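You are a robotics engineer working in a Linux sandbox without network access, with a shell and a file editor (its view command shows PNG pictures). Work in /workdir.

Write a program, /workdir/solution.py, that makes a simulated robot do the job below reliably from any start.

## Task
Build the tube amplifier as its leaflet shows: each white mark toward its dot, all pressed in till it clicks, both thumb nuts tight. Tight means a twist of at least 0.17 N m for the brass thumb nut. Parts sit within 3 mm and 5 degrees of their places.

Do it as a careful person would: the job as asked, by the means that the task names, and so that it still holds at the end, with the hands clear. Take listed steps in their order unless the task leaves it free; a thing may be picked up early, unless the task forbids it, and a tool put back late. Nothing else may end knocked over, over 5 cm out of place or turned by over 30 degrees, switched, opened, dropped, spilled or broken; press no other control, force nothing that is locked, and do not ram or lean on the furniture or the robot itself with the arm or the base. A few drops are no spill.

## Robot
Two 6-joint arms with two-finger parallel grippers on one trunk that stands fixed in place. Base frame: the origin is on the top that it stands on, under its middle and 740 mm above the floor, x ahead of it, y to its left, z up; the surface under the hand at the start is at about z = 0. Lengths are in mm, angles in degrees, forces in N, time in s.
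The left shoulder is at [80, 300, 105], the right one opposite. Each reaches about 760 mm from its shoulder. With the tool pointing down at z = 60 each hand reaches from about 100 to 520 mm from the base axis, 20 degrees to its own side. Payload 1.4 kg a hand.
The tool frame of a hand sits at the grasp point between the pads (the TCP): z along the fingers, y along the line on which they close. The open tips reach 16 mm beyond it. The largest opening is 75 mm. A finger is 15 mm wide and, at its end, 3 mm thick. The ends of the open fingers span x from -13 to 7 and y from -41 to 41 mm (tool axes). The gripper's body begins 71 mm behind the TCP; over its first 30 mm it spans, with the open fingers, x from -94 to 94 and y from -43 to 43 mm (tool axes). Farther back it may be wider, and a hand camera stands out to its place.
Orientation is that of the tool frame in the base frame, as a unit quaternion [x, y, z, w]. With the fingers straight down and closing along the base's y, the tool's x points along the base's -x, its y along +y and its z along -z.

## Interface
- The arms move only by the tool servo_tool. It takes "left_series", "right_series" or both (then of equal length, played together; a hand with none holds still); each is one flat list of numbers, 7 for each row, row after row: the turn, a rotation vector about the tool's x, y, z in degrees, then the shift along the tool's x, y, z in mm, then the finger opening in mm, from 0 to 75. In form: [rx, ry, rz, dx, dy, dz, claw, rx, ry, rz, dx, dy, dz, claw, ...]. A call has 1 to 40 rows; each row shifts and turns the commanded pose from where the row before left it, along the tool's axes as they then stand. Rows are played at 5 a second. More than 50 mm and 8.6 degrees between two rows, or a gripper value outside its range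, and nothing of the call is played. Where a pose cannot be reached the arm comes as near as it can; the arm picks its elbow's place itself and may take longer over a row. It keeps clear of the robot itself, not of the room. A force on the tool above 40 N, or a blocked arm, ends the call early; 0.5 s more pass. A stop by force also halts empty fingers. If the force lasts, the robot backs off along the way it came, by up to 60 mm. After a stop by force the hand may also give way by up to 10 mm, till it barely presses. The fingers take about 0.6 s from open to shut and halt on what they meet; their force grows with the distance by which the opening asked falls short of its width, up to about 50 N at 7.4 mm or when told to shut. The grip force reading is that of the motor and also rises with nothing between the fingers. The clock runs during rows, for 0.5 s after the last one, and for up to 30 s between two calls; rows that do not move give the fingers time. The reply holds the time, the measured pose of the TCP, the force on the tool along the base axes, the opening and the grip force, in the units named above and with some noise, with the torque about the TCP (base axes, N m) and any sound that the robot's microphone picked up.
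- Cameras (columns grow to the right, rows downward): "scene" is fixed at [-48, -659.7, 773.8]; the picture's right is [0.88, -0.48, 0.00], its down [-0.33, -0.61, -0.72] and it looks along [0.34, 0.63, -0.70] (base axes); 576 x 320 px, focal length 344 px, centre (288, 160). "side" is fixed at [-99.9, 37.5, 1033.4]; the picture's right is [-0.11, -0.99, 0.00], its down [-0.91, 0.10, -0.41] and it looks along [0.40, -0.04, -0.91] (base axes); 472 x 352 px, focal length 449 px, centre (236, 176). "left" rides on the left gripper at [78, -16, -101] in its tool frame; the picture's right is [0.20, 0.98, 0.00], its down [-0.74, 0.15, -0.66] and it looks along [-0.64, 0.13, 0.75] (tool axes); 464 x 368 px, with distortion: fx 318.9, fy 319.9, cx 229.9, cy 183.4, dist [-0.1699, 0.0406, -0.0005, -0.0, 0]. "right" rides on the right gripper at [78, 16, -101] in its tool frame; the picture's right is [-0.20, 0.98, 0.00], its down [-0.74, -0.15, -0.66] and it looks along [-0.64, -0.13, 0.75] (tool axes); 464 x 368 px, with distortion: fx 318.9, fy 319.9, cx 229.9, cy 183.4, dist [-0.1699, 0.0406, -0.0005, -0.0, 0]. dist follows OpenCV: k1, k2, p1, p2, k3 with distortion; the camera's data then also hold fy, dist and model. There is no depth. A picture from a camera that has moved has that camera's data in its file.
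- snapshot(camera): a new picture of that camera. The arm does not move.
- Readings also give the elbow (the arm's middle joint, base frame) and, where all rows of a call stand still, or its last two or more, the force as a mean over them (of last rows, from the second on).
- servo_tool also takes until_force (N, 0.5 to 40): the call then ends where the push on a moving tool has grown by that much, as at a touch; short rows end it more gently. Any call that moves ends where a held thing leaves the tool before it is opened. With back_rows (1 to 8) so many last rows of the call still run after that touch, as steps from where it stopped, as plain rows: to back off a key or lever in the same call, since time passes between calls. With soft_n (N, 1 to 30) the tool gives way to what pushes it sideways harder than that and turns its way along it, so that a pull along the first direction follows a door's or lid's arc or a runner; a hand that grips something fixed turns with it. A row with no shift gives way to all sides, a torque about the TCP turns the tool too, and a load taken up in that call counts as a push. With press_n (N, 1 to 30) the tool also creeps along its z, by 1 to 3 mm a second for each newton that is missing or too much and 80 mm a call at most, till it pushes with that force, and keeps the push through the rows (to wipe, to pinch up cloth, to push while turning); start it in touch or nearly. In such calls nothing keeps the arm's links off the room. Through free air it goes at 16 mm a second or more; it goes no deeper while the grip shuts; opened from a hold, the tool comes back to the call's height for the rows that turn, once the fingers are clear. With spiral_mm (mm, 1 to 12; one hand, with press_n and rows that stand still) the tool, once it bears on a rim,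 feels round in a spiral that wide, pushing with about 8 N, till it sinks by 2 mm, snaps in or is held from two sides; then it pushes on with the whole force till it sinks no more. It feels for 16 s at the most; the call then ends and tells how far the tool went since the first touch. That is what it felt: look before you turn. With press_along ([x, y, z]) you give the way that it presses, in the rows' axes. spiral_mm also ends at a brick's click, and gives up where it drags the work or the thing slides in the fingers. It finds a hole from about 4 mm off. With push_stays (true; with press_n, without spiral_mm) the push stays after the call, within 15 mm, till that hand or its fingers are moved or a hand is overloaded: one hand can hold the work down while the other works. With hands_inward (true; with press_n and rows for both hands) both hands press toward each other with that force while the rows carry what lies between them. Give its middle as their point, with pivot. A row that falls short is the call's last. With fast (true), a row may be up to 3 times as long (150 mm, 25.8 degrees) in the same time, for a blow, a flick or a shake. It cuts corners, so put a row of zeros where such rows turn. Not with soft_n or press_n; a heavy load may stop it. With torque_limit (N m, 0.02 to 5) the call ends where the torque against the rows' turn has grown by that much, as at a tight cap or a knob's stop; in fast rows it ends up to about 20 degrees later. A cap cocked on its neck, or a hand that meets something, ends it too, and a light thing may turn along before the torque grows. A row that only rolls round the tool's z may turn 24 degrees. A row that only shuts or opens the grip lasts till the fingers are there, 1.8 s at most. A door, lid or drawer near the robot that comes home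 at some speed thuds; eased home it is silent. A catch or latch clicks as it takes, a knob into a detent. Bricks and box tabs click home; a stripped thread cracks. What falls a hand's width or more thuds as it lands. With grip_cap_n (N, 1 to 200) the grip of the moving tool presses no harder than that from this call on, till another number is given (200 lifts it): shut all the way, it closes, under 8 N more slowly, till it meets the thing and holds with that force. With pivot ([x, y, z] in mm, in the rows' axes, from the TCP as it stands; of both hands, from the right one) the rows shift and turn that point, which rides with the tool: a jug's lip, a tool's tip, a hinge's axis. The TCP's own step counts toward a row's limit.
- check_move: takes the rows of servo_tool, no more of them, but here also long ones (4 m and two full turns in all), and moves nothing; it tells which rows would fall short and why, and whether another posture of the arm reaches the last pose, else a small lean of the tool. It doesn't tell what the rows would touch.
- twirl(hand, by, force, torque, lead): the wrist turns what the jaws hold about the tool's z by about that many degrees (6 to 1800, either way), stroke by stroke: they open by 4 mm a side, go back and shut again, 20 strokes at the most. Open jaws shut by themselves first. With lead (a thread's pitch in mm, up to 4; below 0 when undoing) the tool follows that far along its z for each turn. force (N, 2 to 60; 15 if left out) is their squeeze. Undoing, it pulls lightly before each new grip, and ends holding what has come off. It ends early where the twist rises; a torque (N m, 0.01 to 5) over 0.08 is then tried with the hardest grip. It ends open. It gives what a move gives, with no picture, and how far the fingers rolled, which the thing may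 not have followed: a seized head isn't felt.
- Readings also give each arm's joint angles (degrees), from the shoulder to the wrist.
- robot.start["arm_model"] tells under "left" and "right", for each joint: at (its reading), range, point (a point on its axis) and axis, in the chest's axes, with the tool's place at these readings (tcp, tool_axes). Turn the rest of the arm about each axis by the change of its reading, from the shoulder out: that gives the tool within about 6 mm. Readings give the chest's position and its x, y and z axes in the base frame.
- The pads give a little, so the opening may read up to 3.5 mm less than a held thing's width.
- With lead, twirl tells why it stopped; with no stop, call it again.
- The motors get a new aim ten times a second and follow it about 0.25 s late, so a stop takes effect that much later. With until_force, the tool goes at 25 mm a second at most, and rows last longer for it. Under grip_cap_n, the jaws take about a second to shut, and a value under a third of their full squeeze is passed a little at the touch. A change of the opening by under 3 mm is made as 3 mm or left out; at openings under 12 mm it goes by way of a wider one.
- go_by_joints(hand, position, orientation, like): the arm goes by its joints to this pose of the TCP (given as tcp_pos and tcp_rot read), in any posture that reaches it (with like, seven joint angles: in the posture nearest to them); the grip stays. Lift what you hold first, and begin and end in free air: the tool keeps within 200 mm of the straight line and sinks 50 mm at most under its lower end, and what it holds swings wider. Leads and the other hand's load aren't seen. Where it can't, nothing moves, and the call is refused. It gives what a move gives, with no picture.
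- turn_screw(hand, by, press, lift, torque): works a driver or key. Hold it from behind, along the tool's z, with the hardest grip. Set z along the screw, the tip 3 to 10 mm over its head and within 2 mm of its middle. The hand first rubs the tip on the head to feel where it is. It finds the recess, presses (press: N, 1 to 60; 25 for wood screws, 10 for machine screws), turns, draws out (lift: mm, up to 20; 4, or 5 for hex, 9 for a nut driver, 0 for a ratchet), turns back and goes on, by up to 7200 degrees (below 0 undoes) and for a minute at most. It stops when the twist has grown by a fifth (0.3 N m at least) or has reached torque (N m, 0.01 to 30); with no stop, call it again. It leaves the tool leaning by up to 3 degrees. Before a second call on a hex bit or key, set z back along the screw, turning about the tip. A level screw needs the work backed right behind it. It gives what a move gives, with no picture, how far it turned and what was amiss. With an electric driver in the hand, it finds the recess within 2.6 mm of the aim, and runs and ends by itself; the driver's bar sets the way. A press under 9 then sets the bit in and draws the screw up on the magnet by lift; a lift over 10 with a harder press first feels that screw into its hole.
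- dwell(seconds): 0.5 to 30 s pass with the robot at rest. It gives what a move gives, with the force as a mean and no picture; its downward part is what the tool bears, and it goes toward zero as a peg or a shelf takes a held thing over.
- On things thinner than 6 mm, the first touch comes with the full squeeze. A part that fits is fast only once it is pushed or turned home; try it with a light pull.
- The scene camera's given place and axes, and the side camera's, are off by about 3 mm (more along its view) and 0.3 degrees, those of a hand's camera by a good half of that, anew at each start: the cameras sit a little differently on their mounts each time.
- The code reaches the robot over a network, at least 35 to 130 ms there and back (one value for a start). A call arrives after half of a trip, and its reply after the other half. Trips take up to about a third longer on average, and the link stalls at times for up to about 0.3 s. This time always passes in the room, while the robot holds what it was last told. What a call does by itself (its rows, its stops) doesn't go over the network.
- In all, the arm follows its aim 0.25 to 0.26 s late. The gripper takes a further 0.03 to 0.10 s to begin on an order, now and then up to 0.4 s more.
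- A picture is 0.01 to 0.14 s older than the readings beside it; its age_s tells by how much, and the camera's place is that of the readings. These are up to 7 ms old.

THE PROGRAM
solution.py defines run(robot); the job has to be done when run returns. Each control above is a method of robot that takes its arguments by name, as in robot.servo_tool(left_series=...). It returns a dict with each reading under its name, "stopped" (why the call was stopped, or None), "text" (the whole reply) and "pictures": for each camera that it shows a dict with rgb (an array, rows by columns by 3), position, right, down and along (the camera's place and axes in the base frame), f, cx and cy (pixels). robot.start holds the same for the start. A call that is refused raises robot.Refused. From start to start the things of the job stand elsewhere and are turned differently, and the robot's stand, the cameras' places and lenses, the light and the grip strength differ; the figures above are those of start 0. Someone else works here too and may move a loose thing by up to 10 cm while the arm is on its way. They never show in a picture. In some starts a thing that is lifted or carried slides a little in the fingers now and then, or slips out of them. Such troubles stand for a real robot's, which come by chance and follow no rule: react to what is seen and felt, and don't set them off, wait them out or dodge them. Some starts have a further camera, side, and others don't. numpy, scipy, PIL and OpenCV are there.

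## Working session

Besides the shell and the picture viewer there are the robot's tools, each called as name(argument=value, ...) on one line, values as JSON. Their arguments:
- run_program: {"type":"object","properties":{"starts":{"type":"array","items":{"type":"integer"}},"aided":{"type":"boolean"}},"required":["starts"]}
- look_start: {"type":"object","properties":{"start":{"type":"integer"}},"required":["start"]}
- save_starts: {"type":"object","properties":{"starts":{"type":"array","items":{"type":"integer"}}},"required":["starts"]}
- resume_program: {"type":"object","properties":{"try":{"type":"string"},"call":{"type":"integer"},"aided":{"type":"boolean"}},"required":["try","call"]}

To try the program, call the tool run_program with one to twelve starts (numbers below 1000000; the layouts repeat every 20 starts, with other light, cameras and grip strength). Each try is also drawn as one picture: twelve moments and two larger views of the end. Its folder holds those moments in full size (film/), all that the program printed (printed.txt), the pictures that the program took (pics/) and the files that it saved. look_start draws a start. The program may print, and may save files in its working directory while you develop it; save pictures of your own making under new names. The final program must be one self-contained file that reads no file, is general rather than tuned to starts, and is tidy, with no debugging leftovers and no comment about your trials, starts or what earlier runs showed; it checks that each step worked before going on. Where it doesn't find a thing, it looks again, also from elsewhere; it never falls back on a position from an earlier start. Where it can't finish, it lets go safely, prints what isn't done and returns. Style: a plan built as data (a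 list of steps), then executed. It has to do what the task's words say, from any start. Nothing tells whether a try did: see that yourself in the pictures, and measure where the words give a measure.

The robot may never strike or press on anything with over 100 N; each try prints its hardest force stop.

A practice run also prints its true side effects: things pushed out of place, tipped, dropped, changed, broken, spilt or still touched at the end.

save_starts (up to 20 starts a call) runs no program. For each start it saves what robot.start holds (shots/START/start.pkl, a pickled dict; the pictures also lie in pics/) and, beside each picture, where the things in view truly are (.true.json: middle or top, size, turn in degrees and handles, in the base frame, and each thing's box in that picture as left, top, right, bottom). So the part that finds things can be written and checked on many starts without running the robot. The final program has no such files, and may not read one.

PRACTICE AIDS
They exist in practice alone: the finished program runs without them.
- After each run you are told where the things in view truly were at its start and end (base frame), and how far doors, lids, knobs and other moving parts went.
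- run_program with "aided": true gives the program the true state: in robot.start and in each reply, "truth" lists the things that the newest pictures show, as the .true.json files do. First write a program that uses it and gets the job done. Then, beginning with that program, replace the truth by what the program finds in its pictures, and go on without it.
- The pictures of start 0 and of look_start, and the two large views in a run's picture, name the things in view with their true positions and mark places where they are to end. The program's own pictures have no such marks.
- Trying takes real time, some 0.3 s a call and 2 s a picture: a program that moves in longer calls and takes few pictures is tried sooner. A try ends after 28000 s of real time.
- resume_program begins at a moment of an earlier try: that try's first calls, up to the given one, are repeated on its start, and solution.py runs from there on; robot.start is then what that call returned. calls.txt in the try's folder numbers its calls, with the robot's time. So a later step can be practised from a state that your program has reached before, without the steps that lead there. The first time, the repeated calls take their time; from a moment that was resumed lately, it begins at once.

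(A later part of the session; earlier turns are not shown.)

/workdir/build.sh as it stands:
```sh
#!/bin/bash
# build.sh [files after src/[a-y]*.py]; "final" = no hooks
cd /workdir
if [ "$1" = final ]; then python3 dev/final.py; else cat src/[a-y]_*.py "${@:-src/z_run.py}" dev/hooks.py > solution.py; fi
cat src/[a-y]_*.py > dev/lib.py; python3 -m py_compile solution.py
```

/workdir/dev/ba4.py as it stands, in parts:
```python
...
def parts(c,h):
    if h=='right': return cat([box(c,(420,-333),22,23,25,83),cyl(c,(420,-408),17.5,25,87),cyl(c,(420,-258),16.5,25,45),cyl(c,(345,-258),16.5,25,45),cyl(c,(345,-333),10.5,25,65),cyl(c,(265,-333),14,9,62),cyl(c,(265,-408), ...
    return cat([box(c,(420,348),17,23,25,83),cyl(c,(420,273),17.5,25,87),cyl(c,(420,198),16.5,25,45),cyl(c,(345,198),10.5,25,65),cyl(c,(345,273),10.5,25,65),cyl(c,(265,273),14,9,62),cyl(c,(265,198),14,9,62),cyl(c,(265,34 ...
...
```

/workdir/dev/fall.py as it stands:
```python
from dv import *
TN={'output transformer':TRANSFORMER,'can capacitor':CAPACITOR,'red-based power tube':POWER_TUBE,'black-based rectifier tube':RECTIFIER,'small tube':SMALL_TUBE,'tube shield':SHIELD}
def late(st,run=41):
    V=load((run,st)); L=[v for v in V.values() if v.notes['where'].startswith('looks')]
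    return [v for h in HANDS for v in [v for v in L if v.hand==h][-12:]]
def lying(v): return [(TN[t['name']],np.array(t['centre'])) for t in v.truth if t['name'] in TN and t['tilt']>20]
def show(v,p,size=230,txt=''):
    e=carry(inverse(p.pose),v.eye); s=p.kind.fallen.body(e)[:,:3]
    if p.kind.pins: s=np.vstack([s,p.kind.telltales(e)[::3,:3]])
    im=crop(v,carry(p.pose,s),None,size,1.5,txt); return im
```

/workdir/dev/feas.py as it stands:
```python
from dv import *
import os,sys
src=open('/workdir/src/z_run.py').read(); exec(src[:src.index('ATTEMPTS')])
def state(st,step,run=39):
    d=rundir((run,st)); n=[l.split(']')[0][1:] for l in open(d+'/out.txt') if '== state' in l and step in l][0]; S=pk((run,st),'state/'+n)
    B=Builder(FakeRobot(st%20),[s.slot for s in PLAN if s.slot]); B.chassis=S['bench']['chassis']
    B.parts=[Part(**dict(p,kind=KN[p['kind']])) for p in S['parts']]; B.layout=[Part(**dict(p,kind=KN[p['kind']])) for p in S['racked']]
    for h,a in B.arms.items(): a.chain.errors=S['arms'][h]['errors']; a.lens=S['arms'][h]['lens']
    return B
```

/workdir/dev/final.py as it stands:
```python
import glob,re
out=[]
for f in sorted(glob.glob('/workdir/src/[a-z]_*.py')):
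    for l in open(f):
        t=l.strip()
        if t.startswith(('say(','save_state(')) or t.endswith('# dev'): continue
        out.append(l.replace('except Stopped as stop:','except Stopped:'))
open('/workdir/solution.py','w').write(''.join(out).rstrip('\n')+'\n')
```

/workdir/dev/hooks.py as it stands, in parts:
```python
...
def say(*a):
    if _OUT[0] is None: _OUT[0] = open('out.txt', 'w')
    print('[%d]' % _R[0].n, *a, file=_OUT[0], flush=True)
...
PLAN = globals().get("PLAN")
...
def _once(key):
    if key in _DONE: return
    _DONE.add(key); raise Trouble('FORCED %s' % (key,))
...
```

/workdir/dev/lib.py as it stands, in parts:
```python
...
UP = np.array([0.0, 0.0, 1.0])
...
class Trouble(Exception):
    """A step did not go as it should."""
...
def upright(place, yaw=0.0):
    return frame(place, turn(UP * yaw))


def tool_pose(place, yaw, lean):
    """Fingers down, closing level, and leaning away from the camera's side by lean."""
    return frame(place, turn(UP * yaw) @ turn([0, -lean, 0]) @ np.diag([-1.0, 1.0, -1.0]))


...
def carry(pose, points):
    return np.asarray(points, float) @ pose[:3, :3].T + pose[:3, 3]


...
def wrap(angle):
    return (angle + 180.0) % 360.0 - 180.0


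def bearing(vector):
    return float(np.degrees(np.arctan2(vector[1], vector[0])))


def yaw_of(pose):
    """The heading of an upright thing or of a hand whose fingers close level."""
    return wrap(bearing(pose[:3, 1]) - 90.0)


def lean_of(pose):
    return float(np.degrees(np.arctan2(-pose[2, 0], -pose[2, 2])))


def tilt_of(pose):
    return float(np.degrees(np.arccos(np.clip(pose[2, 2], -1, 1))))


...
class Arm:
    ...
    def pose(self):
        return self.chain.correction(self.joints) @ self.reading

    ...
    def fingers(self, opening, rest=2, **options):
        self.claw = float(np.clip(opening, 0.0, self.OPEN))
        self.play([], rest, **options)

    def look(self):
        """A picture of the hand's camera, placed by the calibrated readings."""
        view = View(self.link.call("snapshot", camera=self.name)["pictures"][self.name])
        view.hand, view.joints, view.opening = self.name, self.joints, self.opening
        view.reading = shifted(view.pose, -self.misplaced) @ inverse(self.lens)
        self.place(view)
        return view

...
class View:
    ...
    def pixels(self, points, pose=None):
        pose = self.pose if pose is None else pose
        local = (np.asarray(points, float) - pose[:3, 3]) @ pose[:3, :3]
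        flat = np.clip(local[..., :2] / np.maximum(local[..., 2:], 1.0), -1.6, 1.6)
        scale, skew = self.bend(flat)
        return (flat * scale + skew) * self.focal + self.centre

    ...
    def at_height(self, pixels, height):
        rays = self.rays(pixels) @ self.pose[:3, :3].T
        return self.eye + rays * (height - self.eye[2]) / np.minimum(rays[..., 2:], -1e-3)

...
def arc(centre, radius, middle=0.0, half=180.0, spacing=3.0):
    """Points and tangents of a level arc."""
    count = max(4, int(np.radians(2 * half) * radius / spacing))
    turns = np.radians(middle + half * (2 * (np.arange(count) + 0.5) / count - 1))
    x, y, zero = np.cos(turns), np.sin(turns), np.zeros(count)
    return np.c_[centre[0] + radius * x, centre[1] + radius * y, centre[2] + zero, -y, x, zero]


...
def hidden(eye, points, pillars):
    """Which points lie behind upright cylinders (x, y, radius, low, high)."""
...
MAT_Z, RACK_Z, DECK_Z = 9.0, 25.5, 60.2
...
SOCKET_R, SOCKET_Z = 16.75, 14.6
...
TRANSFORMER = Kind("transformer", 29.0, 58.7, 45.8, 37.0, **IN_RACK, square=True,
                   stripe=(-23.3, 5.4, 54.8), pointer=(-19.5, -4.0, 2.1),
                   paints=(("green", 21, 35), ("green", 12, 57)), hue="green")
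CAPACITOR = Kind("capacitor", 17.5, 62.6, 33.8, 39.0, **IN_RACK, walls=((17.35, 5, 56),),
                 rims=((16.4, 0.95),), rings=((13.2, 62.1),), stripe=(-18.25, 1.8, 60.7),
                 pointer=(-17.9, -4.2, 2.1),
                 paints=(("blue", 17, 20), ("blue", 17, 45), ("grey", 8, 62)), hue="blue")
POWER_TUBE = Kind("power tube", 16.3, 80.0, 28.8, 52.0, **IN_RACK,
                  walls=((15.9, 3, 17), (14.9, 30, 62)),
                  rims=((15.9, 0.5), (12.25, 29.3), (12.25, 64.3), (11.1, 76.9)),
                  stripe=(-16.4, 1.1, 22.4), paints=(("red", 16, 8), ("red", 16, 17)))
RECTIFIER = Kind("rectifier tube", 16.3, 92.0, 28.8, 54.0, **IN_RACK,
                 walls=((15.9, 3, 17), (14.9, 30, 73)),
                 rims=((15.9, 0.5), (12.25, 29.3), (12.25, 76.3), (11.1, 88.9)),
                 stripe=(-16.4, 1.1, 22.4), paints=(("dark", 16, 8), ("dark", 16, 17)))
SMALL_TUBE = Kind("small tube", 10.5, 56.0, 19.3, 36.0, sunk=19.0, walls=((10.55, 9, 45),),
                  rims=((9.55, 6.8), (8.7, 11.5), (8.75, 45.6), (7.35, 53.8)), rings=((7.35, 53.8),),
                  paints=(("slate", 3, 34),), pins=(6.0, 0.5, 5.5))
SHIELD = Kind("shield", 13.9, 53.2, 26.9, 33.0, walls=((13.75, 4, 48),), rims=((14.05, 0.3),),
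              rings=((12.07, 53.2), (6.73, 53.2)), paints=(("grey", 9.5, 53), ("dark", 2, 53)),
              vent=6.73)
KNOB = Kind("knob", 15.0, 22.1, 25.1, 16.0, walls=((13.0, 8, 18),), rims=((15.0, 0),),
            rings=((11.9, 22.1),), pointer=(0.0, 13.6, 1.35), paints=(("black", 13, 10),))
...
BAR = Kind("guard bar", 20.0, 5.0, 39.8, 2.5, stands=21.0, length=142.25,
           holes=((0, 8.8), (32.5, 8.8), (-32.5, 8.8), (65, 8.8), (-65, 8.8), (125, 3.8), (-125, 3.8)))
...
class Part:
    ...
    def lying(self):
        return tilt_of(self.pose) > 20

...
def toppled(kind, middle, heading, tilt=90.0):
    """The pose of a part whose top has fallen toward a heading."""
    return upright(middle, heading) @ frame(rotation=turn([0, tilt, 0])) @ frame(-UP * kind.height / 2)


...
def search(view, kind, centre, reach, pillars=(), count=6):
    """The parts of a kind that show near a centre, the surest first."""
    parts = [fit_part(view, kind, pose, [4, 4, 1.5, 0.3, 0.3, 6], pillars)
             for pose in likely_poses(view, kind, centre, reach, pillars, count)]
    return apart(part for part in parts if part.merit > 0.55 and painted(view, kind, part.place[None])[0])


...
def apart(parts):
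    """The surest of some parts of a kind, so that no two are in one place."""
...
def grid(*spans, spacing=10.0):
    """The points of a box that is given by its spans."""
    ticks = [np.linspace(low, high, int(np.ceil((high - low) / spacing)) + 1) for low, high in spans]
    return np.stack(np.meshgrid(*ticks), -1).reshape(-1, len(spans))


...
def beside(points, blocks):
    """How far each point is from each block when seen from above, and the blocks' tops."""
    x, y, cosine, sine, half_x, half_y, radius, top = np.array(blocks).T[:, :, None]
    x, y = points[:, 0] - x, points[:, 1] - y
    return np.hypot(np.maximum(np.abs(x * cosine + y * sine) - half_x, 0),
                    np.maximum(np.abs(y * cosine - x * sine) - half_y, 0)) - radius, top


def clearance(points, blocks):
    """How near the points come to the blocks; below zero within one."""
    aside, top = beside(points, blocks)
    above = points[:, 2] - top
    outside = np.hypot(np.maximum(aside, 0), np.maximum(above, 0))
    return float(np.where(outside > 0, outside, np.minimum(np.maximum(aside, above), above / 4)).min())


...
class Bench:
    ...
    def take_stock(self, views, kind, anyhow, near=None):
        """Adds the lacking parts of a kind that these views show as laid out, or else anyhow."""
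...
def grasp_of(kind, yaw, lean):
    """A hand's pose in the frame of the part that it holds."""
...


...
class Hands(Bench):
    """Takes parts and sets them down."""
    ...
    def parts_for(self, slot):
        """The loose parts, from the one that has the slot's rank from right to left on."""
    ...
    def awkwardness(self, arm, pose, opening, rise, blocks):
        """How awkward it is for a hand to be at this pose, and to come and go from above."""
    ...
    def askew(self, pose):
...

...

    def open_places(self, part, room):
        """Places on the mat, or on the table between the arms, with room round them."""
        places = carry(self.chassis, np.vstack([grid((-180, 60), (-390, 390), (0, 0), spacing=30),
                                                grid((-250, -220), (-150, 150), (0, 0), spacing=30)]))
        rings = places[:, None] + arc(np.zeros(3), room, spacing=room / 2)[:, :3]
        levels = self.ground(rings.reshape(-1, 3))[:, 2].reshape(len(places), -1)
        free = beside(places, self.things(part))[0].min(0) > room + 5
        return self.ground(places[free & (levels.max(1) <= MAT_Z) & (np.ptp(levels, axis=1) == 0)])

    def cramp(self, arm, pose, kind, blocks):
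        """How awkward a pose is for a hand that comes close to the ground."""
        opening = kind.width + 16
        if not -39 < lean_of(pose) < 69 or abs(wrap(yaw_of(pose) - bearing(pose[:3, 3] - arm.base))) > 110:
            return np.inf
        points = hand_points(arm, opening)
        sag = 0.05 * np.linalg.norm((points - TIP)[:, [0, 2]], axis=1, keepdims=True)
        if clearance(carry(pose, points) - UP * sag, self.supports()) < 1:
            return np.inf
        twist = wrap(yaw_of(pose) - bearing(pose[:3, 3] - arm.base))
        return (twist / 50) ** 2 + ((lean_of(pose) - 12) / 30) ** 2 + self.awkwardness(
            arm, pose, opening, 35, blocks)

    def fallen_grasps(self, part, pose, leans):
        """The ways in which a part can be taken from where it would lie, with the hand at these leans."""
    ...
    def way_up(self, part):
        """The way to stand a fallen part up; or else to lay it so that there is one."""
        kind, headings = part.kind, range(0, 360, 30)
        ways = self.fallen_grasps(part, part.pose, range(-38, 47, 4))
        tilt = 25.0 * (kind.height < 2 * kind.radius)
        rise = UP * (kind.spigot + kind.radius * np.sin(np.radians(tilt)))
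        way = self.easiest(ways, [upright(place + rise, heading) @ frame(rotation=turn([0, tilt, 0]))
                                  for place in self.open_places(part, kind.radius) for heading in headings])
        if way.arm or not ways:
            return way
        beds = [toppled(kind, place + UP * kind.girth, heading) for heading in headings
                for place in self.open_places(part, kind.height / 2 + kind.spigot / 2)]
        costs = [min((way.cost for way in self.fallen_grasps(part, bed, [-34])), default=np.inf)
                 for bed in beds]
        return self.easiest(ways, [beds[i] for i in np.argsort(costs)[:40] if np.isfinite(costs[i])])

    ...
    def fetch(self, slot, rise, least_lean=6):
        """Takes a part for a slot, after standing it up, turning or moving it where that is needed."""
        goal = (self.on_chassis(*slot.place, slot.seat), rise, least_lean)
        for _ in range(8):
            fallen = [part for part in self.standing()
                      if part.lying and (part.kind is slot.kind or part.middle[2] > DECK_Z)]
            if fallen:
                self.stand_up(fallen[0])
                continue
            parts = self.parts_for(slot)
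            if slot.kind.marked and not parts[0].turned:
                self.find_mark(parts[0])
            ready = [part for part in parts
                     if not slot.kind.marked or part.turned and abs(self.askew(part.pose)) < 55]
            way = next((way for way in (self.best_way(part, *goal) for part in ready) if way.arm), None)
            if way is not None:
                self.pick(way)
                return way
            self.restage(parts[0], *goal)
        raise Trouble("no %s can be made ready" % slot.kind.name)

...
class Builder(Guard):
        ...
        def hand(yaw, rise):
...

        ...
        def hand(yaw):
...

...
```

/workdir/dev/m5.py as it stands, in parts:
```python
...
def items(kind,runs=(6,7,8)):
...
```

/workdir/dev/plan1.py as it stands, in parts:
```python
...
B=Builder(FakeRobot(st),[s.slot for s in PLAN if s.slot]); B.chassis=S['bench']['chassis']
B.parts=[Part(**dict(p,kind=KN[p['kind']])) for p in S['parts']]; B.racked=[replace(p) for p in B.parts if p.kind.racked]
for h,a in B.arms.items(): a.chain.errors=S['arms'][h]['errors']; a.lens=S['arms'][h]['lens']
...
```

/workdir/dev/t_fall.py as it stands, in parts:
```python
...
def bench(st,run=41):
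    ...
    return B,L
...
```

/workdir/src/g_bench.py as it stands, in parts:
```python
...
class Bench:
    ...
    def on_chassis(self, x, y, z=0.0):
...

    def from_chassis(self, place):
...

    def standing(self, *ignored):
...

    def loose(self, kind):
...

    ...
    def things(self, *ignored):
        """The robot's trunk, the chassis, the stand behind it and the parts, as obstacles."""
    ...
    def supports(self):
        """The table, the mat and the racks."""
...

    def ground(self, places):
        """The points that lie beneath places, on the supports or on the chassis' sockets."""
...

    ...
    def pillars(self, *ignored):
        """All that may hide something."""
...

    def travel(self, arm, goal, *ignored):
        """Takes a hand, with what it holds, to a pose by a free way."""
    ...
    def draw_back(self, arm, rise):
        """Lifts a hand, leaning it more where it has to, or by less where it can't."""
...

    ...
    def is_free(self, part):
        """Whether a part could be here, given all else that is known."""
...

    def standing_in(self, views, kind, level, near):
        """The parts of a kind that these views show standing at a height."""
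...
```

```bash
cd /workdir; ./p <<'E'
sub('h_hands','tilt = 25.0 * (kind.height < 2 * kind.radius)','tilt = 25.0 * (kind.height < 1.6 * kind.radius)')
sub('dev/plan1.py','B.racked=[replace(p) for p in B.parts if p.kind.racked]','B.layout=[replace(p) for p in B.parts]; B.find_mark=lambda p:setattr(p,"turned",True)')
E
./build.sh; cd dev; (python3 plan1.py 3 &  python3 plan1.py 5; wait); mkdir -p /tmp/old; cp dv.py plan1.py /tmp/old/; cat src_before_standup/[a-y]_*.py > /tmp/old/lib.py; cd /tmp/old; sed -i 's/B.layout=\[replace(p) for p in B.parts\]/B.racked=[replace(p) for p in B.parts if p.kind.racked]/' plan1.py; echo OLD; (python3 plan1.py 3 &  python3 plan1.py 5; wait)
```

```text
3 40 trans:l 3 y18/0 l10 | trans:r 10 y22/0 l10 | capac:r 2 y16/10 l10 | capac:l 5 y4/0 l18 | power:l 5 y-40/-30 l10 | recti:r 2 y18/-10 l14 | power:r 6 y-16/-10 l14 | small:r 8 y0/-10 l22 | small:l 7 y0/10 l22 | small:l 10 y0/0 l22 | shiel:l 7 y10/20 l22 | shiel:l 6 y0/0 l22 | shiel:r 8 y10/-10 l22 | knob:r 29 y-28/-10 l26 | knob:l 29 y-23/0 l26 | bar [(44, 30), (44, 30)] | thumb:r 28 y40/-30 l28 | (28 80..-30 | 28 85..-35) | thumb:r 4 y-30/90 l10 | -> [-150.   -0.] | thumb:l 26 y0/20 l28 | (28 20..-95 | 28 25..-100)
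5 42 trans:l 10 y15/-1 l14 | trans:r 10 y20/-1 l10 | capac:r 2 y15/9 l10 | capac:l 7 y11/9 l22 | power:l 5 y-3/9 l14 | recti:r 2 y16/-11 l14 | power:r 6 y-17/-11 l14 | small:r 8 y-1/-11 l22 | small:l 8 y-1/9 l22 | small:l 11 y-1/-1 l22 | shiel:l 7 y-1/19 l22 | shiel:l 7 y-1/-1 l22 | shiel:r 8 y19/-11 l22 | knob:r 29 y-30/-11 l26 | knob:l 28 y-13/9 l26 | bar [(44, 30), (44, 30)] | thumb:r 27 y-21/-31 l28 | (28 85..-30 | 28 90..-35) | thumb:r 4 y-1/89 l10 | -> [-150.    0.] | thumb:l 27 y-1/19 l28 | (28 20..-85 | 28 25..-90)
OLD
3 37 trans:l 3 y18/0 l10 | trans:r 10 y22/0 l10 | capac:r 2 y16/10 l10 | capac:l 5 y4/0 l18 | power:l 3 y-40/-30 l10 | recti:r 2 y18/-10 l14 | power:r 6 y-16/-10 l14 | small:r 8 y0/-10 l22 | small:l 7 y0/10 l22 | small:l 10 y0/0 l22 | shiel:l 7 y10/20 l22 | shiel:l 6 y0/0 l22 | shiel:r 8 y10/-10 l22 | knob:r 29 y-28/-10 l26 | knob:l 28 y-23/0 l26 | bar [(44, 30), (44, 30)] | thumb:r 28 y40/-30 l28 | (28 80..-30 | 28 85..-35) | thumb:r 4 y-30/90 l10 | -> [-150.   -0.] | thumb:l 26 y0/20 l28 | (28 20..-95 | 28 25..-100)
5 39 trans:l 10 y15/-1 l14 | trans:r 10 y20/-1 l10 | capac:r 2 y15/9 l10 | capac:l 7 y11/9 l22 | power:l 5 y-3/9 l14 | recti:r 2 y16/-11 l14 | power:r 6 y-17/-11 l14 | small:r 8 y-1/-11 l22 | small:l 8 y-1/9 l22 | small:l 11 y-1/-1 l22 | shiel:l 7 y-1/19 l22 | shiel:l 7 y-1/-1 l22 | shiel:r 8 y19/-11 l22 | knob:r 29 y-30/-11 l26 | knob:l 28 y-13/9 l26 | bar [(44, 30), (44, 30)] | thumb:r 27 y-21/-31 l28 | (28 85..-30 | 28 90..-35) | thumb:r 4 y-1/89 l10 | -> [-150.    0.] | thumb:l 27 y-1/19 l28 | (28 20..-85 | 28 25..-90)
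```

```bash
cd /workdir/dev; cat > t_up.py <<'E'
from feas import *
seed=int(sys.argv[1]); rng=np.random.default_rng(seed)
steps={'fit the left transformer':TRANSFORMER,'fit the right capacitor':CAPACITOR,'fit the middle rectifier':None,'fit the left power':POWER_TUBE,'fit the rectifier':RECTIFIER,'fit the left small':SMALL_TUBE,'fit the middle shield':SHIELD,'fit the left knob':KNOB}
for n in range(int(sys.argv[2])):
    step,kind=[(s,k) for s,k in steps.items() if k][n%7]
    B=state(115,step,42); bar=B.loose(BAR); B.layout+=[replace(p) for p in bar]
    part=B.loose(kind)[0]
    while True:
        place=B.ground(carry(B.chassis,[(rng.uniform(-260,90),rng.uniform(-380,380),0)]))[0]
        if place[2]>60: place[2]=DECK_Z+SOCKET_Z*(kind.height>50)
        part.pose=toppled(kind,place+UP*kind.girth,rng.uniform(0,360)); part.turned=False
        pts=carry(part.pose,np.linspace((0,0,-kind.spigot),(0,0,kind.height),5))
        if clearance(pts,B.things(part)+B.supports())>kind.girth*.9 and min(np.linalg.norm((place-a.base)[:2]) for a in B.arms.values())>90: break
    t=time.time(); out=[kind.name[:6],B.from_chassis(place)[:2].round().tolist(),round(place[2]),'h%d'%bearing(part.pose[:3,2])]
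    for i in range(3):
        w=B.way_up(part)
        if not w.arm: out.append('NONE(%d grasps)'%len(B.fallen_grasps(part,part.pose,range(-38,47,4)))); break
        a,b=part.pose@w.grasp,w.goal@w.grasp
        out.append('%s %.0f y%d l%d -> %s y%d l%d t%d'%(w.arm.name[0],w.cost,yaw_of(a),lean_of(a),B.from_chassis(w.goal[:3,3])[:2].round().tolist(),yaw_of(b),lean_of(b),tilt_of(w.goal))); part.pose=w.goal
        if tilt_of(w.goal)<45: break
    print(*out,'%.0fs'%(time.time()-t),flush=True)
E
(timeout 550 python3 t_up.py 1 21 > /tmp/u1.txt 2>&1 & timeout 550 python3 t_up.py 2 21 > /tmp/u2.txt 2>&1; wait); cat /tmp/u1.txt /tmp/u2.txt
```

```text
transf [72.0, -143.0] 75 h152 NONE(0 grasps) 0s
capaci [30.0, -69.0] 75 h-162 NONE(0 grasps) 1s
power  [-145.0, 219.0] 9 h109 l 15 y-70 l13 -> [-250.0, -190.0] y-90 l13 t90 r 5 y90 l-34 -> [-250.0, 150.0] y90 l56 t0 5s
rectif [-189.0, -181.0] 9 h-89 r 3 y90 l10 -> [-204.0, -120.0] y0 l10 t90 r 9 y-180 l-34 -> [-250.0, 150.0] y90 l56 t0 7s
small  [77.0, 171.0] 75 h-165 NONE(0 grasps) 0s
shield [-163.0, -258.0] 9 h-10 NONE(0 grasps) 0s
knob [-79.0, -292.0] 9 h-135 r 3 y44 l46 -> [-60.0, -270.0] y0 l-18 t25 6s
transf [12.0, 86.0] 75 h-29 NONE(0 grasps) 1s
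capaci [-238.0, 107.0] 0 h-53 l 0 y-53 l10 -> [-250.0, -119.0] y-90 l10 t90 l 0 y-90 l10 -> [-250.0, -119.0] y-90 l10 t90 l 0 y-90 l10 -> [-250.0, -119.0] y-90 l10 t90 10s
power  [-82.0, 8.0] 75 h-88 l 19 y-88 l6 -> [-250.0, -80.0] y-90 l6 t90 l 0 y-90 l10 -> [-250.0, -80.0] y-90 l10 t90 l 0 y-90 l10 -> [-250.0, -80.0] y-90 l10 t90 7s
rectif [-164.0, -375.0] 9 h-127 r 7 y-127 l-34 -> [-250.0, 150.0] y90 l56 t0 4s
small  [-8.0, 255.0] 26 h101 l 2 y-78 l10 -> [-250.0, -178.0] y-90 l10 t90 r 5 y90 l-30 -> [-120.0, -180.0] y0 l59 t0 6s
shield [77.0, -266.0] 26 h173 r 1 y-6 l13 -> [-150.0, -417.0] y-90 l13 t90 r 1 y-90 l10 -> [-137.0, -413.0] y-60 l10 t90 r 0 y-60 l10 -> [-137.0, -413.0] y-60 l10 t90 11s
knob [-251.0, 132.0] 0 h-29 l 4 y-29 l-13 -> [-90.0, 270.0] y0 l51 t25 5s
transf [-258.0, -181.0] 0 h151 NONE(0 grasps) 0s
capaci [-234.0, -184.0] 0 h-85 NONE(0 grasps) 0s
power  [-19.0, 0.0] 75 h27 r 7 y27 l6 -> [-290.0, -90.0] y0 l6 t90 r 23 y0 l-21 -> [-250.0, 150.0] y90 l68 t0 4s
rectif [-41.0, 147.0] 75 h-172 l 2 y7 l38 -> [-250.0, -196.0] y-90 l38 t90 r 5 y90 l-34 -> [-250.0, 150.0] y90 l56 t0 5s
small  [-190.0, 371.0] 9 h-87 NONE(2 grasps) 0s
shield [57.0, -367.0] 26 h109 r 1 y-70 l10 -> [-137.0, -413.0] y-60 l10 t90 r 0 y-60 l10 -> [-137.0, -413.0] y-60 l10 t90 r 0 y-60 l10 -> [-137.0, -413.0] y-60 l10 t90 11s
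knob [-133.0, 198.0] 9 h9 l 3 y9 l42 -> [-250.0, -139.0] y-90 l42 t90 l 0 y-90 l10 -> [-250.0, -139.0] y-90 l10 t90 l 0 y-90 l10 -> [-250.0, -139.0] y-90 l10 t90 17s
transf [-228.0, 76.0] 0 h-97 l 0 y-97 l14 -> [-250.0, -121.0] y-90 l14 t90 l 0 y-90 l14 -> [-250.0, -121.0] y-90 l14 t90 l 0 y-90 l14 -> [-250.0, -121.0] y-90 l14 t90 9s
capaci [-38.0, 355.0] 26 h-114 l 2 y65 l10 -> [-250.0, -181.0] y-90 l10 t90 r 5 y90 l-34 -> [-250.0, 150.0] y90 l56 t0 6s
power  [-189.0, 292.0] 9 h-115 NONE(0 grasps) 0s
rectif [-225.0, -351.0] 0 h-107 r 6 y-107 l-34 -> [-250.0, 150.0] y90 l56 t0 4s
small  [-221.0, -365.0] 0 h-60 NONE(0 grasps) 0s
shield [-156.0, 325.0] 9 h-77 l 7 y-77 l-30 -> [-90.0, 240.0] y0 l59 t0 1s
knob [-256.0, -155.0] 0 h3 r 4 y3 l-18 -> [-250.0, 150.0] y90 l47 t25 3s
transf [84.0, -41.0] 75 h114 l 1 y-65 l30 -> [-250.0, -179.0] y-90 l30 t90 r 5 y90 l-30 -> [-250.0, 150.0] y90 l59 t0 5s
capaci [-243.0, -84.0] 0 h131 l 1 y-48 l10 -> [-250.0, -181.0] y-90 l10 t90 r 5 y90 l-34 -> [-250.0, 150.0] y90 l56 t0 7s
power  [-45.0, -163.0] 75 h-32 NONE(0 grasps) 0s
rectif [77.0, -335.0] 26 h75 r 5 y75 l26 -> [-296.0, -120.0] y0 l26 t90 l 3 y0 l10 -> [-250.0, -104.0] y-90 l10 t90 l 0 y-90 l10 -> [-250.0, -104.0] y-90 l10 t90 7s
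small  [56.0, 279.0] 26 h-74 l 2 y-74 l10 -> [-250.0, -122.0] y-90 l10 t90 l 0 y-90 l10 -> [-250.0, -122.0] y-90 l10 t90 l 0 y-90 l10 -> [-250.0, -122.0] y-90 l10 t90 9s
shield [-230.0, -186.0] 0 h-136 NONE(0 grasps) 0s
knob [-118.0, 361.0] 9 h-142 l 0 y37 l10 -> [-250.0, -161.0] y-90 l10 t90 l 2 y-90 l46 -> [-60.0, 330.0] y0 l-18 t25 18s
transf [-64.0, 162.0] 75 h69 l 9 y69 l-34 -> [-250.0, -120.0] y-90 l56 t0 2s
capaci [-68.0, -160.0] 75 h37 r 2 y37 l26 -> [-281.0, -120.0] y0 l26 t90 l 3 y0 l10 -> [-250.0, -119.0] y-90 l10 t90 l 0 y-90 l10 -> [-250.0, -119.0] y-90 l10 t90 11s
power  [-188.0, -184.0] 9 h167 r 5 y-12 l5 -> [-210.0, -120.0] y0 l5 t90 r 9 y-180 l-34 -> [-250.0, 150.0] y90 l56 t0 6s
rectif [-96.0, 67.0] 75 h-134 l 3 y-134 l22 -> [-250.0, -104.0] y-90 l22 t90 l 0 y-90 l10 -> [-250.0, -104.0] y-90 l10 t90 l 0 y-90 l10 -> [-250.0, -104.0] y-90 l10 t90 6s
small  [73.0, -263.0] 26 h-173 r 2 y6 l10 -> [-192.0, -90.0] y0 l10 t90 l 8 y-180 l-34 -> [-250.0, -120.0] y-90 l56 t0 6s
shield [-2.0, 290.0] 26 h40 l 1 y40 l10 -> [-250.0, -123.0] y-90 l10 t90 l 1 y-90 l29 -> [-250.0, -123.0] y-90 l29 t90 l 0 y-90 l10 -> [-250.0, -123.0] y-90 l10 t90 11s
knob [-191.0, -330.0] 9 h-61 r 3 y-61 l-30 -> [-90.0, -390.0] y-30 l34 t25 3s
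```

```bash
cd /workdir; ./p <<'E'
sub('h_hands','''        costs = [min((way.cost for way in self.fallen_grasps(part, bed, [-34])), default=np.inf)
                 for bed in beds]''','''        costs = [min((way.cost for way in self.fallen_grasps(part, bed, [-34]) if lean_of(way.grasp) > 0),
                     default=np.inf) for bed in beds]''')
E
./build.sh; cd dev; cat > t_up.py <<'E'
from feas import *
seed=int(sys.argv[1]); rng=np.random.default_rng(seed)
steps={'fit the left transformer':TRANSFORMER,'fit the right capacitor':CAPACITOR,'fit the left power':POWER_TUBE,'fit the rectifier':RECTIFIER,'fit the left small':SMALL_TUBE,'fit the middle shield':SHIELD,'fit the left knob':KNOB}
for n in range(int(sys.argv[2])):
    step,kind=list(steps.items())[n%7]
    B=state(115,step,42); bar=B.loose(BAR); B.layout+=[replace(p) for p in bar]; slot=[s.slot for s in PLAN if step in s.name][0]
    part=B.parts_for(slot)[0]
    while True:
        place=B.ground(carry(B.chassis,[(rng.uniform(-260,90),rng.uniform(-380,380),0)]))[0]
        if place[2]>60: place[2]=DECK_Z+SOCKET_Z*(kind.height>50)
        part.pose=toppled(kind,place+UP*kind.girth,rng.uniform(0,360)); part.turned=False
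        pts=carry(part.pose,np.linspace((0,0,-kind.spigot),(0,0,kind.height),5))
        if clearance(pts,B.things(part)+B.supports())>kind.girth*.9 and min(np.linalg.norm((place-a.base)[:2]) for a in B.arms.values())>170: break
    t=time.time(); out=[kind.name[:6],B.from_chassis(place)[:2].round().astype(int).tolist(),round(place[2]),'h%d'%bearing(part.pose[:3,2])]
    mark=[rng.uniform(0,360) if not kind.square else 90*rng.integers(4)]
    def pick(w):
        if not w.arm: raise Trouble('NONE')
        a,b=w.part.pose@w.grasp,w.goal@w.grasp; B.w=w; out.append('| %s%.0f y%d l%d'%(w.arm.name[0],w.cost,yaw_of(a),lean_of(a)))
    def set_down(arm,pose):
        b=pose@B.w.grasp; B.w.part.pose=pose; out.append('> %s y%d l%d t%d'%(B.from_chassis(pose[:3,3])[:2].round().astype(int).tolist(),yaw_of(b),lean_of(b),tilt_of(pose)))
    def find_mark(p):
        true=p.pose@upright((0,0,0),mark[0])
        if abs(B.askew(true))<125 or not kind.stripe or kind.pointer: p.pose,p.turned=true,True; out.append('mark%d'%B.askew(true))
        else: p.pose=upright(p.place,yaw_of(B.chassis)+180); mark[0]=wrap(yaw_of(true)-yaw_of(p.pose)); out.append('back')
    def looks(*a): return [0]
    import lib; lib.confirm_fallen=lambda v,p,q: replace(p,merit=1.0*(p is part))
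    B.pick,B.set_down,B.find_mark,B.looks=pick,set_down,find_mark,looks
    B.loose=lambda k,B=B:[part] if k is kind else []
    try: w=B.fetch(slot,slot.rim+slot.over+12); out.append('OK y%d'%yaw_of(w.goal@w.grasp))
    except Trouble as e: out.append('FAIL %s'%e)
    print(*out,'%.0fs'%(time.time()-t),flush=True)
E
(timeout 570 python3 t_up.py 1 14 > /tmp/u1.txt 2>&1 & timeout 570 python3 t_up.py 2 14 > /tmp/u2.txt 2>&1; wait); cat /tmp/u1.txt /tmp/u2.txt
```

```text
transf [72, -143] 75 h152 FAIL NONE 0s
capaci [4, 29] 75 h118 | l0 y-61 l13 > [-250, -181] y-90 l13 t90 | r5 y90 l-34 > [-250, 150] y90 l56 t0 mark13 | r2 y23 l10 OK y10 10s
power  [3, -167] 75 h174 FAIL NONE 0s
rectif [77, 171] 75 h-165 FAIL NONE 0s
small  [-219, 94] 0 h-80 | l1 y-80 l10 > [-164, 366] y59 l10 t90 | l5 y59 l-34 > [-250, -120] y-90 l56 t0 | l7 y0 l22 OK y10 9s
shield [61, -350] 26 h-169 | r2 y10 l10 > [-193, -90] y0 l10 t90 | l9 y-180 l-34 > [-250, -120] y-90 l56 t0 | l6 y0 l22 OK y0 9s
knob [-238, 107] 0 h-53 | r3 y126 l34 > [-150, -360] y-30 l-31 t25 mark3 FAIL there is no way to hold the knob 25s
transf [27, 139] 75 h-76 FAIL NONE 0s
capaci [47, -21] 75 h98 | r5 y98 l14 > [-219, 150] y-180 l14 t90 | r23 y-180 l-34 > [-250, 150] y90 l56 t0 mark92 | r9 y42 l10 > [62, -377] y-49 l10 t0 | r2 y10 l10 OK y10 15s
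power  [62, 248] 26 h-41 | l4 y-41 l14 > [-210, -120] y-180 l14 t90 | r9 y-180 l-34 > [-250, 150] y90 l56 t0 mark-32 | l5 y-22 l14 OK y10 9s
rectif [31, -332] 26 h-62 | r5 y-62 l10 > [-204, 150] y-180 l10 t90 | r15 y-180 l-34 > [-250, 150] y90 l56 t0 back | l87 y-89 l14 > [-150, 300] y90 l14 t0 mark-30 | l12 y-50 l18 OK y-19 19s
small  [-38, -91] 75 h-98 FAIL NONE 0s
shield [-109, 279] 9 h-132 | l2 y47 l10 > [-250, -177] y-90 l10 t90 | r5 y90 l-34 > [-250, 150] y90 l56 t0 | l6 y0 l22 OK y0 8s
knob [-16, -282] 26 h135 | r4 y-44 l30 > [-150, -360] y-30 l-34 t25 mark-58 FAIL there is no way to hold the knob 18s
transf [-228, 76] 0 h-97 | r2 y82 l10 > [-221, -120] y0 l10 t90 | r9 y-180 l-34 > [-250, 150] y90 l56 t0 mark0 | l3 y0 l10 OK y0 5s
capaci [-26, -59] 75 h-132 | r13 y47 l-2 > [-219, -120] y0 l-2 t90 | r9 y-180 l-34 > [-250, 150] y90 l56 t0 mark78 | r5 y38 l10 > [62, -377] y-39 l10 t0 | r2 y10 l10 OK y10 15s
power  [-21, -82] 75 h67 | r15 y67 l10 > [-210, 150] y-180 l10 t90 | r15 y-180 l-34 > [-250, 150] y90 l56 t0 back | l88 y-89 l14 > [64, 228] y90 l14 t0 mark34 | l2 y4 l10 OK y-29 15s
rectif [-45, -163] 75 h-32 FAIL NONE 1s
small  [10, -331] 26 h66 | r8 y66 l-30 > [-120, -180] y0 l59 t0 | r16 y0 l34 OK y-19 3s
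shield [-26, 307] 26 h-47 | l2 y-47 l29 > [-163, 367] y59 l29 t90 | l5 y59 l-34 > [-250, -120] y-90 l56 t0 | l6 y0 l22 OK y0 9s
knob [-118, 361] 9 h-142 | l0 y37 l10 > [-250, -161] y-90 l10 t90 | l2 y-90 l46 > [-60, 330] y0 l-18 t25 mark168 | l13 y-1 l14 > [-90, 230] y-85 l14 t0 | l3 y74 l10 > [-90, 230] y-9 l10 t0 | l28 y10 l25 OK y10 32s
transf [57, 130] 75 h73 | l8 y73 l-5 > [-135, 265] y-120 l-5 t90 | l7 y-120 l-26 > [-250, -120] y-90 l64 t0 mark-90 | l43 y0 l14 > [67, 379] y90 l14 t0 | l3 y0 l10 OK y0 5s
capaci [49, -295] 26 h70 | r6 y70 l26 > [-219, 150] y-180 l26 t90 | r23 y-180 l-34 > [-250, 150] y90 l56 t0 mark113 | r17 y53 l10 > [62, -377] y-59 l10 t0 | r2 y10 l10 OK y10 17s
power  [30, 352] 26 h5 | l4 y5 l10 > [-210, -120] y-180 l10 t90 | r9 y-180 l-34 > [-250, 150] y90 l56 t0 mark14 | l3 y-15 l10 OK y-29 8s
rectif [1, -348] 26 h-108 | r8 y-108 l-34 > [-250, 150] y90 l56 t0 back | l87 y-89 l14 > [-150, 300] y90 l14 t0 mark11 | l8 y22 l25 OK y10 13s
small  [-96, -110] 75 h68 | r1 y68 l14 > [-164, -366] y-59 l14 t90 | r5 y-59 l-34 > [-60, -390] y-30 l56 t0 | r8 y0 l22 OK y10 6s
shield [-88, -195] 9 h-170 FAIL NONE 0s
knob [-29, 329] 26 h127 | l4 y-52 l46 > [-60, 330] y0 l-18 t25 mark52 | l50 y12 l34 OK y-39 8s
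```

```bash
cd /workdir; ./p <<'E'
cut('h_hands','    def open_places','    def cramp','''    def open_places(self, part, room):
        """Places on the mat, or on the table between the arms, with room for a part and a hand."""
        kind, blocks = part.kind, self.things(part)
        places = carry(self.chassis, np.vstack([grid((-180, 60), (-390, 390), (0, 0), spacing=30),
                                                grid((-250, -220), (-150, 150), (0, 0), spacing=30)]))
        rings = places[:, None] + arc(np.zeros(3), room, spacing=room / 2)[:, :3]
        levels = self.ground(rings.reshape(-1, 3))[:, 2].reshape(len(places), -1)
        free = beside(places, blocks)[0].min(0) > room + 5
        places = self.ground(places[free & (levels.max(1) <= MAT_Z) & (np.ptp(levels, axis=1) == 0)])
        return [place for place in places if any(
            self.awkwardness(arm, upright(place, yaw_of(self.chassis)) @ grasp_of(kind, 0, 14),
                             kind.width + 16, 35, blocks) < 10 for arm in self.arms.values())]

''')
sub('h_hands','abs(self.askew(part.pose)) < 55]','abs(self.askew(part.pose)) < 40]')
sub('h_hands','''        beds = [toppled(kind, place + UP * kind.girth, heading) for heading in headings
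                for place in self.open_places(part, kind.height / 2 + kind.spigot / 2)]''','''        beds = [toppled(kind, place + UP * kind.girth, heading)
                for place in self.open_places(part, kind.height / 2 + kind.spigot / 2) for heading in headings]''')
open('/workdir/dev/hooks.py','a').write('''if _ST // 1000 == 6:      # let parts fall over on purpose
    _rng = np.random.default_rng(_ST); _K = [TRANSFORMER, CAPACITOR, POWER_TUBE, SMALL_TUBE, SHIELD, RECTIFIER, KNOB]
    _KS = [_K[(_ST + i) % 7] for i in (0, 2, 3)]
    _fetch = Hands.fetch
    def _fetch2(s, slot, *a):
        way = _fetch(s, slot, *a); arm, kind = way.arm, slot.kind
        if kind in _KS and kind.name not in _DONE:
            places = s.open_places(way.part, 35); _rng.shuffle(places)
            for place in places:
                pose = tool_pose(place + UP * (kind.spigot + kind.grip + 18 + 15 * (kind is KNOB)), bearing(place - arm.base) + _rng.uniform(-50, 50), lean_of(arm.pose) + (_rng.choice([-32, 28]) if kind is not KNOB else -55))
                if s.awkwardness(arm, pose, 75, 35, s.blocks()) < 5:
                    s.travel(arm, pose); arm.fingers(75, 8); s.draw_back(arm, 70); arm.fingers(0, 3); say('NOTE dropped', kind.name, place); _once(kind.name)
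        return way
    Hands.fetch = _fetch2
    _su = Hands.stand_up
    def _su2(s, part):
        def tr(): return [(t['name'][:8], t['centre'], t['tilt']) for t in _R[0].truth or [] if np.linalg.norm(np.array(t['centre']) - part.middle) < 30]
        _su(s, part); [a.look() for a in s.arms.values() if not a.parked]; say('NOTE stood', part.middle, round(tilt_of(part.pose)), tr())
    Hands.stand_up = _su2
''')
E
./build.sh; cd dev;  (timeout 570 python3 t_up.py 1 7 > /tmp/u1.txt 2>&1 & timeout 570 python3 t_up.py 3 7 > /tmp/u2.txt 2>&1; wait); cat /tmp/u1.txt /tmp/u2.txt; cat st.py
```

```text
transf [72, -143] 75 h152 FAIL NONE 0s
capaci [4, 29] 75 h118 | l3 y-61 l13 > [-219, 150] y0 l13 t90 | r23 y-180 l-26 > [-250, 150] y90 l64 t0 mark13 | r2 y23 l10 OK y10 8s
power  [3, -167] 75 h174 FAIL NONE 0s
rectif [77, 171] 75 h-165 FAIL NONE 0s
small  [-219, 94] 0 h-80 | r2 y99 l13 > [-192, -90] y0 l13 t90 | l8 y-180 l-34 > [-250, -120] y-90 l56 t0 | l7 y0 l22 OK y10 7s
shield [61, -350] 26 h-169 | r2 y10 l10 > [-193, -90] y0 l10 t90 | l9 y-180 l-34 > [-250, -120] y-90 l56 t0 | l6 y0 l22 OK y0 7s
knob [-238, 107] 0 h-53 | r3 y126 l34 > [-120, -360] y-30 l-31 t25 mark3 FAIL there is no way to hold the knob 23s
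transf [75, -164] 75 h-126 | r3 y53 l13 > [-221, -120] y0 l13 t90 | r9 y-180 l-34 > [-250, 150] y90 l56 t0 mark-90 | l43 y0 l14 > [67, 379] y90 l14 t0 | l3 y0 l10 OK y0 4s
capaci [-158, -379] 9 h-9 | r4 y-9 l10 > [-219, 150] y-180 l10 t90 | r23 y-180 l-34 > [-250, 150] y90 l56 t0 mark-162 | l61 y-82 l10 > [-150, 230] y80 l10 t0 | l14 y0 l34 OK y0 15s
power  [-13, -96] 75 h32 FAIL NONE 1s
rectif [45, -171] 75 h-157 FAIL NONE 0s
small  [62, -224] 26 h-53 FAIL NONE 0s
shield [80, 218] 26 h-75 | l5 y-75 l26 > [-223, -120] y-180 l26 t90 | r9 y-180 l-34 > [-250, 150] y90 l56 t0 | l6 y0 l22 OK y0 6s
knob [-131, -315] 9 h69 | r5 y69 l-21 > [-250, 120] y90 l43 t25 mark166 | l3 y6 l14 > [-90, 230] y-76 l14 t0 | l3 y73 l10 > [-90, 230] y-9 l10 t0 | l28 y10 l25 OK y10 22s
import sys,glob,re
for d in sorted(glob.glob('/workdir/runs/%03d_*'%int(sys.argv[1])),key=lambda d:int(d.split('start')[1])):
    L=open(d+'/out.txt').read().split('\n'); row=[]; notes=[]; last=None; tries=0
    for l in L:
        m=re.match(r'\[(\d+)\]\s+(.*)',l)
        if not m: 
            if l.strip() and len(sys.argv)>2: notes.append(l[:150])
            continue
        n,t=m.groups()
        if t.startswith('press'):
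            last=t.split()[1]; tries+=last=='6'
        if t.startswith('RESULT'): row.append('%s%s%s'%(last,'' if 'snap' in t or 'shield' in t else '!','' if tries<2 else 'x%d'%tries)); tries=0
        if t.startswith(('TROUBLE','CRASH','SLID','STOP','NOTE')): notes.append('[%s] %s'%(n,t[:130]))
    print(d.split('/')[-1],' '.join(row)); print('\n'.join('     '+x for x in notes))
```

```bash
cd /workdir/dev; cat > t_stock.py <<'E'
from t_fall import *
import lib
lib.say=lambda *a:print(*a) if 'stock' in a[0] else None
for st in map(int,sys.argv[1:]):
    B,L=bench(st)
    T={(k,tuple(c)) for v in L for k,c in lying(v)}; seen=set()
    for k,c in T:
        if (k,tuple(np.round(np.array(c)/20))) in seen: continue
        seen.add((k,tuple(np.round(np.array(c)/20))))
        views=sorted(L,key=lambda v:np.linalg.norm(v.pixels(np.array([c]))[0]-(230,130))+np.linalg.norm(v.eye-c)/3)[:6:2]
        t=time.time(); print(st,k.name,np.round(c),end=''); n=len(B.parts); B.take_stock(views,k,True,np.array(c)); del B.parts[n:]; print('   %.0fs'%(time.time()-t))
E
(timeout 570 python3 t_stock.py 1 5 > /tmp/u1.txt 2>&1 & timeout 570 python3 t_stock.py 9 13 > /tmp/u2.txt 2>&1; wait); cat /tmp/u1.txt /tmp/u2.txt | paste - - | cut -c1-260
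```

```text
1 capacitor [292. 284.  36.]  stock capacitor [([288.0, 284.0, 30.0], 102, np.float64(1.02))]	   8s
1 transformer [373. 269.  48.]  stock transformer [([367.0, 272.0, 48.0], 89, np.float64(1.19)), ([478.0, 325.0, 30.0], 140, np.float64(-0.21)), ([479.0, 229.0, 33.0], 49, -0.35)]	   11s
1 small tube [262. 315.  20.]  stock small tube [([263.0, 315.0, 18.0], 90, np.float64(0.44)), ([329.0, 209.0, 53.0], 0, 0.28), ([279.0, 229.0, 32.0], 88, np.float64(-0.08)), ([249.0, 290.0, 21.0], 90, -0.35)]	   7s
1 transformer [ 385. -320.   56.]  stock transformer [([382.0, -324.0, 63.0], 33, np.float64(1.14)), ([474.0, -258.0, 36.0], 53, -0.35)]	   13s
1 shield [230. 243.  23.]  stock shield [([280.0, 163.0, 20.0], 88, np.float32(1.16)), ([229.0, 243.0, 21.0], 90, np.float32(0.81)), ([265.0, 248.0, 23.0], 111, -0.19)]	   7s
1 rectifier tube [ 285. -260.   40.]  stock rectifier tube [([278.0, -261.0, 40.0], 91, np.float64(0.85))]	   9s
1 small tube [ 251. -389.   20.]  stock small tube [([249.0, -391.0, 19.0], 95, np.float64(1.03)), ([292.0, -256.0, 18.0], 83, np.float64(-0.19)), ([326.0, -257.0, 34.0], 90, np.float64(-0.27))]	   6s
1 capacitor [ 287. -348.   26.]  stock capacitor [([281.0, -342.0, 29.0], 89, np.float64(1.06))]	   5s
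1 shield [ 227. -285.   31.]  stock shield [([232.0, -289.0, 16.0], 96, np.float32(0.27))]	   9s
1 power tube [284. 216.  25.]  stock power tube [([280.0, 222.0, 27.0], 88, np.float64(0.91))]	   10s
5 transformer [385. 254.  48.]  stock transformer [([384.0, 247.0, 46.0], 90, np.float64(1.45))]	   8s
5 small tube [253. 321.  20.]  stock small tube [([339.0, 206.0, 53.0], 0, 0.26), ([315.0, 209.0, 24.0], 88, np.float64(0.08)), ([252.0, 321.0, 27.0], 88, np.float64(0.07))]	   7s
5 power tube [313. 195.  35.]  stock power tube [([311.0, 200.0, 34.0], 110, np.float64(0.8))]	   8s
5 rectifier tube [ 301. -220.   34.]  stock rectifier tube [([294.0, -220.0, 33.0], 102, np.float64(0.81)), ([462.0, -218.0, 25.0], 87, -0.35)]	   9s
5 shield [257. 235.  23.]  stock shield [([292.0, 167.0, 21.0], 90, np.float32(1.05)), ([258.0, 237.0, 19.0], 85, np.float32(0.79)), ([310.0, 207.0, 31.0], 96, np.float32(0.04)), ([327.0, 166.0, 32.0], 93, np.float32(-0.2))]	   10s
5 capacitor [310. 282.  36.]  stock capacitor [([305.0, 288.0, 35.0], 103, np.float64(1.15))]	   7s
9 rectifier tube [ 281. -259.   32.]  stock rectifier tube [([277.0, -263.0, 31.0], 100, np.float64(0.72))]	   10s
9 power tube [134. 290.  20.]  stock power tube [([134.0, 281.0, 25.0], 93, np.float64(0.04))]	   3s
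9 capacitor [222. 267.  27.]  stock capacitor [([220.0, 273.0, 27.0], 90, np.float64(1.15)), ([177.0, 362.0, 28.0], 91, -0.35)]	   19s
9 shield [-383. -596. -726.]  stock shield []	   0s
9 transformer [399. 318.  48.]  stock transformer [([407.0, 307.0, 54.0], 50, np.float64(0.33))]	   12s
9 shield [114. 332.  14.]  stock shield [([120.0, 375.0, 14.0], 87, -0.35)]	   4s
13 transformer [385. 257.  48.]  stock transformer [([379.0, 258.0, 47.0], 90, np.float64(1.0))]	   9s
13 capacitor [269. 311.  27.]  stock capacitor [([267.0, 310.0, 26.0], 92, -0.35)]	   11s
13 small tube [217. 319.  20.]  stock small tube [([217.0, 318.0, 20.0], 92, np.float64(0.79)), ([337.0, 195.0, 53.0], 0, 0.19), ([241.0, 292.0, 37.0], 0, 0.14), ([255.0, 278.0, 20.0], 92, -0.35)]	   9s
13 rectifier tube [ 288. -268.   25.]  stock rectifier tube [([287.0, -263.0, 26.0], 90, np.float64(0.63))]	   11s
13 small tube [  149. -1128.  -729.]  stock small tube []	   0s
13 transformer [ 376. -359.   56.]  stock transformer [([375.0, -357.0, 62.0], 34, np.float64(0.73)), ([469.0, -280.0, 33.0], 52, np.float64(-0.34))]	   11s
13 shield [238. 231.  23.]  stock shield [([237.0, 231.0, 22.0], 90, np.float32(0.31)), ([319.0, 155.0, 20.0], 93, -0.35)]	   9s
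13 capacitor [ 258. -339.   27.]  stock capacitor [([252.0, -343.0, 30.0], 86, np.float64(0.58)), ([227.0, -337.0, 70.0], 0, 0.01)]	   13s
13 power tube [290. 187.  25.]  stock power tube []	   9s
13 shield [ 224. -296.   31.]  stock shield [([227.0, -300.0, 22.0], 85, np.float32(0.22)), ([277.0, -251.0, 36.0], 95, np.float32(-0.09)), ([297.0, -256.0, 20.0], 94, np.float32(-0.25))]	   7s
```

```bash
cd /workdir; ./p <<'E'
cut('g_bench','    def standing_in','    def lying_in','''    def standing_in(self, views, kind, level, near):
        """The parts of a kind, other than the known ones, that these views show standing at a height."""
        seen, known = [], [part.pillar for part in self.standing() if part.kind is kind]
        for view in views:
            centre = view.at_height(view.centre * [1, 0.65], level) if near is None else near
            found = search(view, kind, np.r_[centre[:2], level], 240 if near is None else 130, self.pillars())
            seen += [part for part in found if self.is_free(part)
                     and not hidden(view.eye, 1.3 * part.middle - 0.3 * view.eye, known)]
        spread = 4 if self.parts else 7
        return [replace(part, merit=sum(other.merit - 0.45 for other in seen
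                                        if np.linalg.norm(other.place - part.place) < spread))
                for part in apart(seen)]

''')
sub('g_bench','''        spread = 4 if self.parts else 7
        return [replace(part, merit=sum(other.merit - 0.45 for other in seen
                                        if np.linalg.norm(other.place - part.place) < spread))''','''        return [replace(part, merit=sum(other.merit - 0.45 for other in seen
                                        if np.linalg.norm(other.place - part.place) < spread))''')
sub('g_bench','def standing_in(self, views, kind, level, near):','def standing_in(self, views, kind, level, near, spread):')
sub('g_bench','self.standing_in(views, kind, level, near)]','self.standing_in(views, kind, level, near, 4 if anyhow else 7)]')
sub('h_hands','''# Places on the mat, in the chassis' frame, where a part may be set down for a new grasp.
STAGES = [(-150, 0), (-150, 45), (-150, -45),
          *((x, y) for x in (-90, -150) for y in (230, -230, 300, -300))]''','''# Places in the chassis' frame where a part may be set down for a new grasp.
STAGES = [(-150, 0, 0), (-150, 45, 0), (-150, -45, 0), (-230, 50, 0), (-230, -50, 0),
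          *((x, y, 0) for x in (-90, -150) for y in (230, -230, 300, -300))]''')
sub('h_hands','''        places += [self.on_chassis(x, y, MAT_Z + kind.spigot - DECK_Z)[:3, 3] for x, y in STAGES]
''','''        places += list(self.ground(carry(self.chassis, STAGES)) + UP * kind.spigot)
''')
E
./build.sh; cd dev; (timeout 570 python3 t_up.py 1 7 | tail -1 & timeout 570 python3 t_stock.py 5 | paste - - | grep small | cut -c1-260; wait); python3 plan1.py 3 | cut -c500-
```

```text
knob [-238, 107] 0 h-53 | r3 y126 l34 > [-120, -360] y-30 l-31 t25 mark3 | r1 y-6 l14 > [-230, 50] y-9 l14 t0 | l44 y-69 l42 OK y-69 12s
5 small tube [253. 321.  20.]  stock small tube [([315.0, 209.0, 24.0], 88, np.float64(0.08)), ([252.0, 321.0, 27.0], 88, np.float64(0.07))]	   7s
8 20..-95 | 28 25..-100)
```

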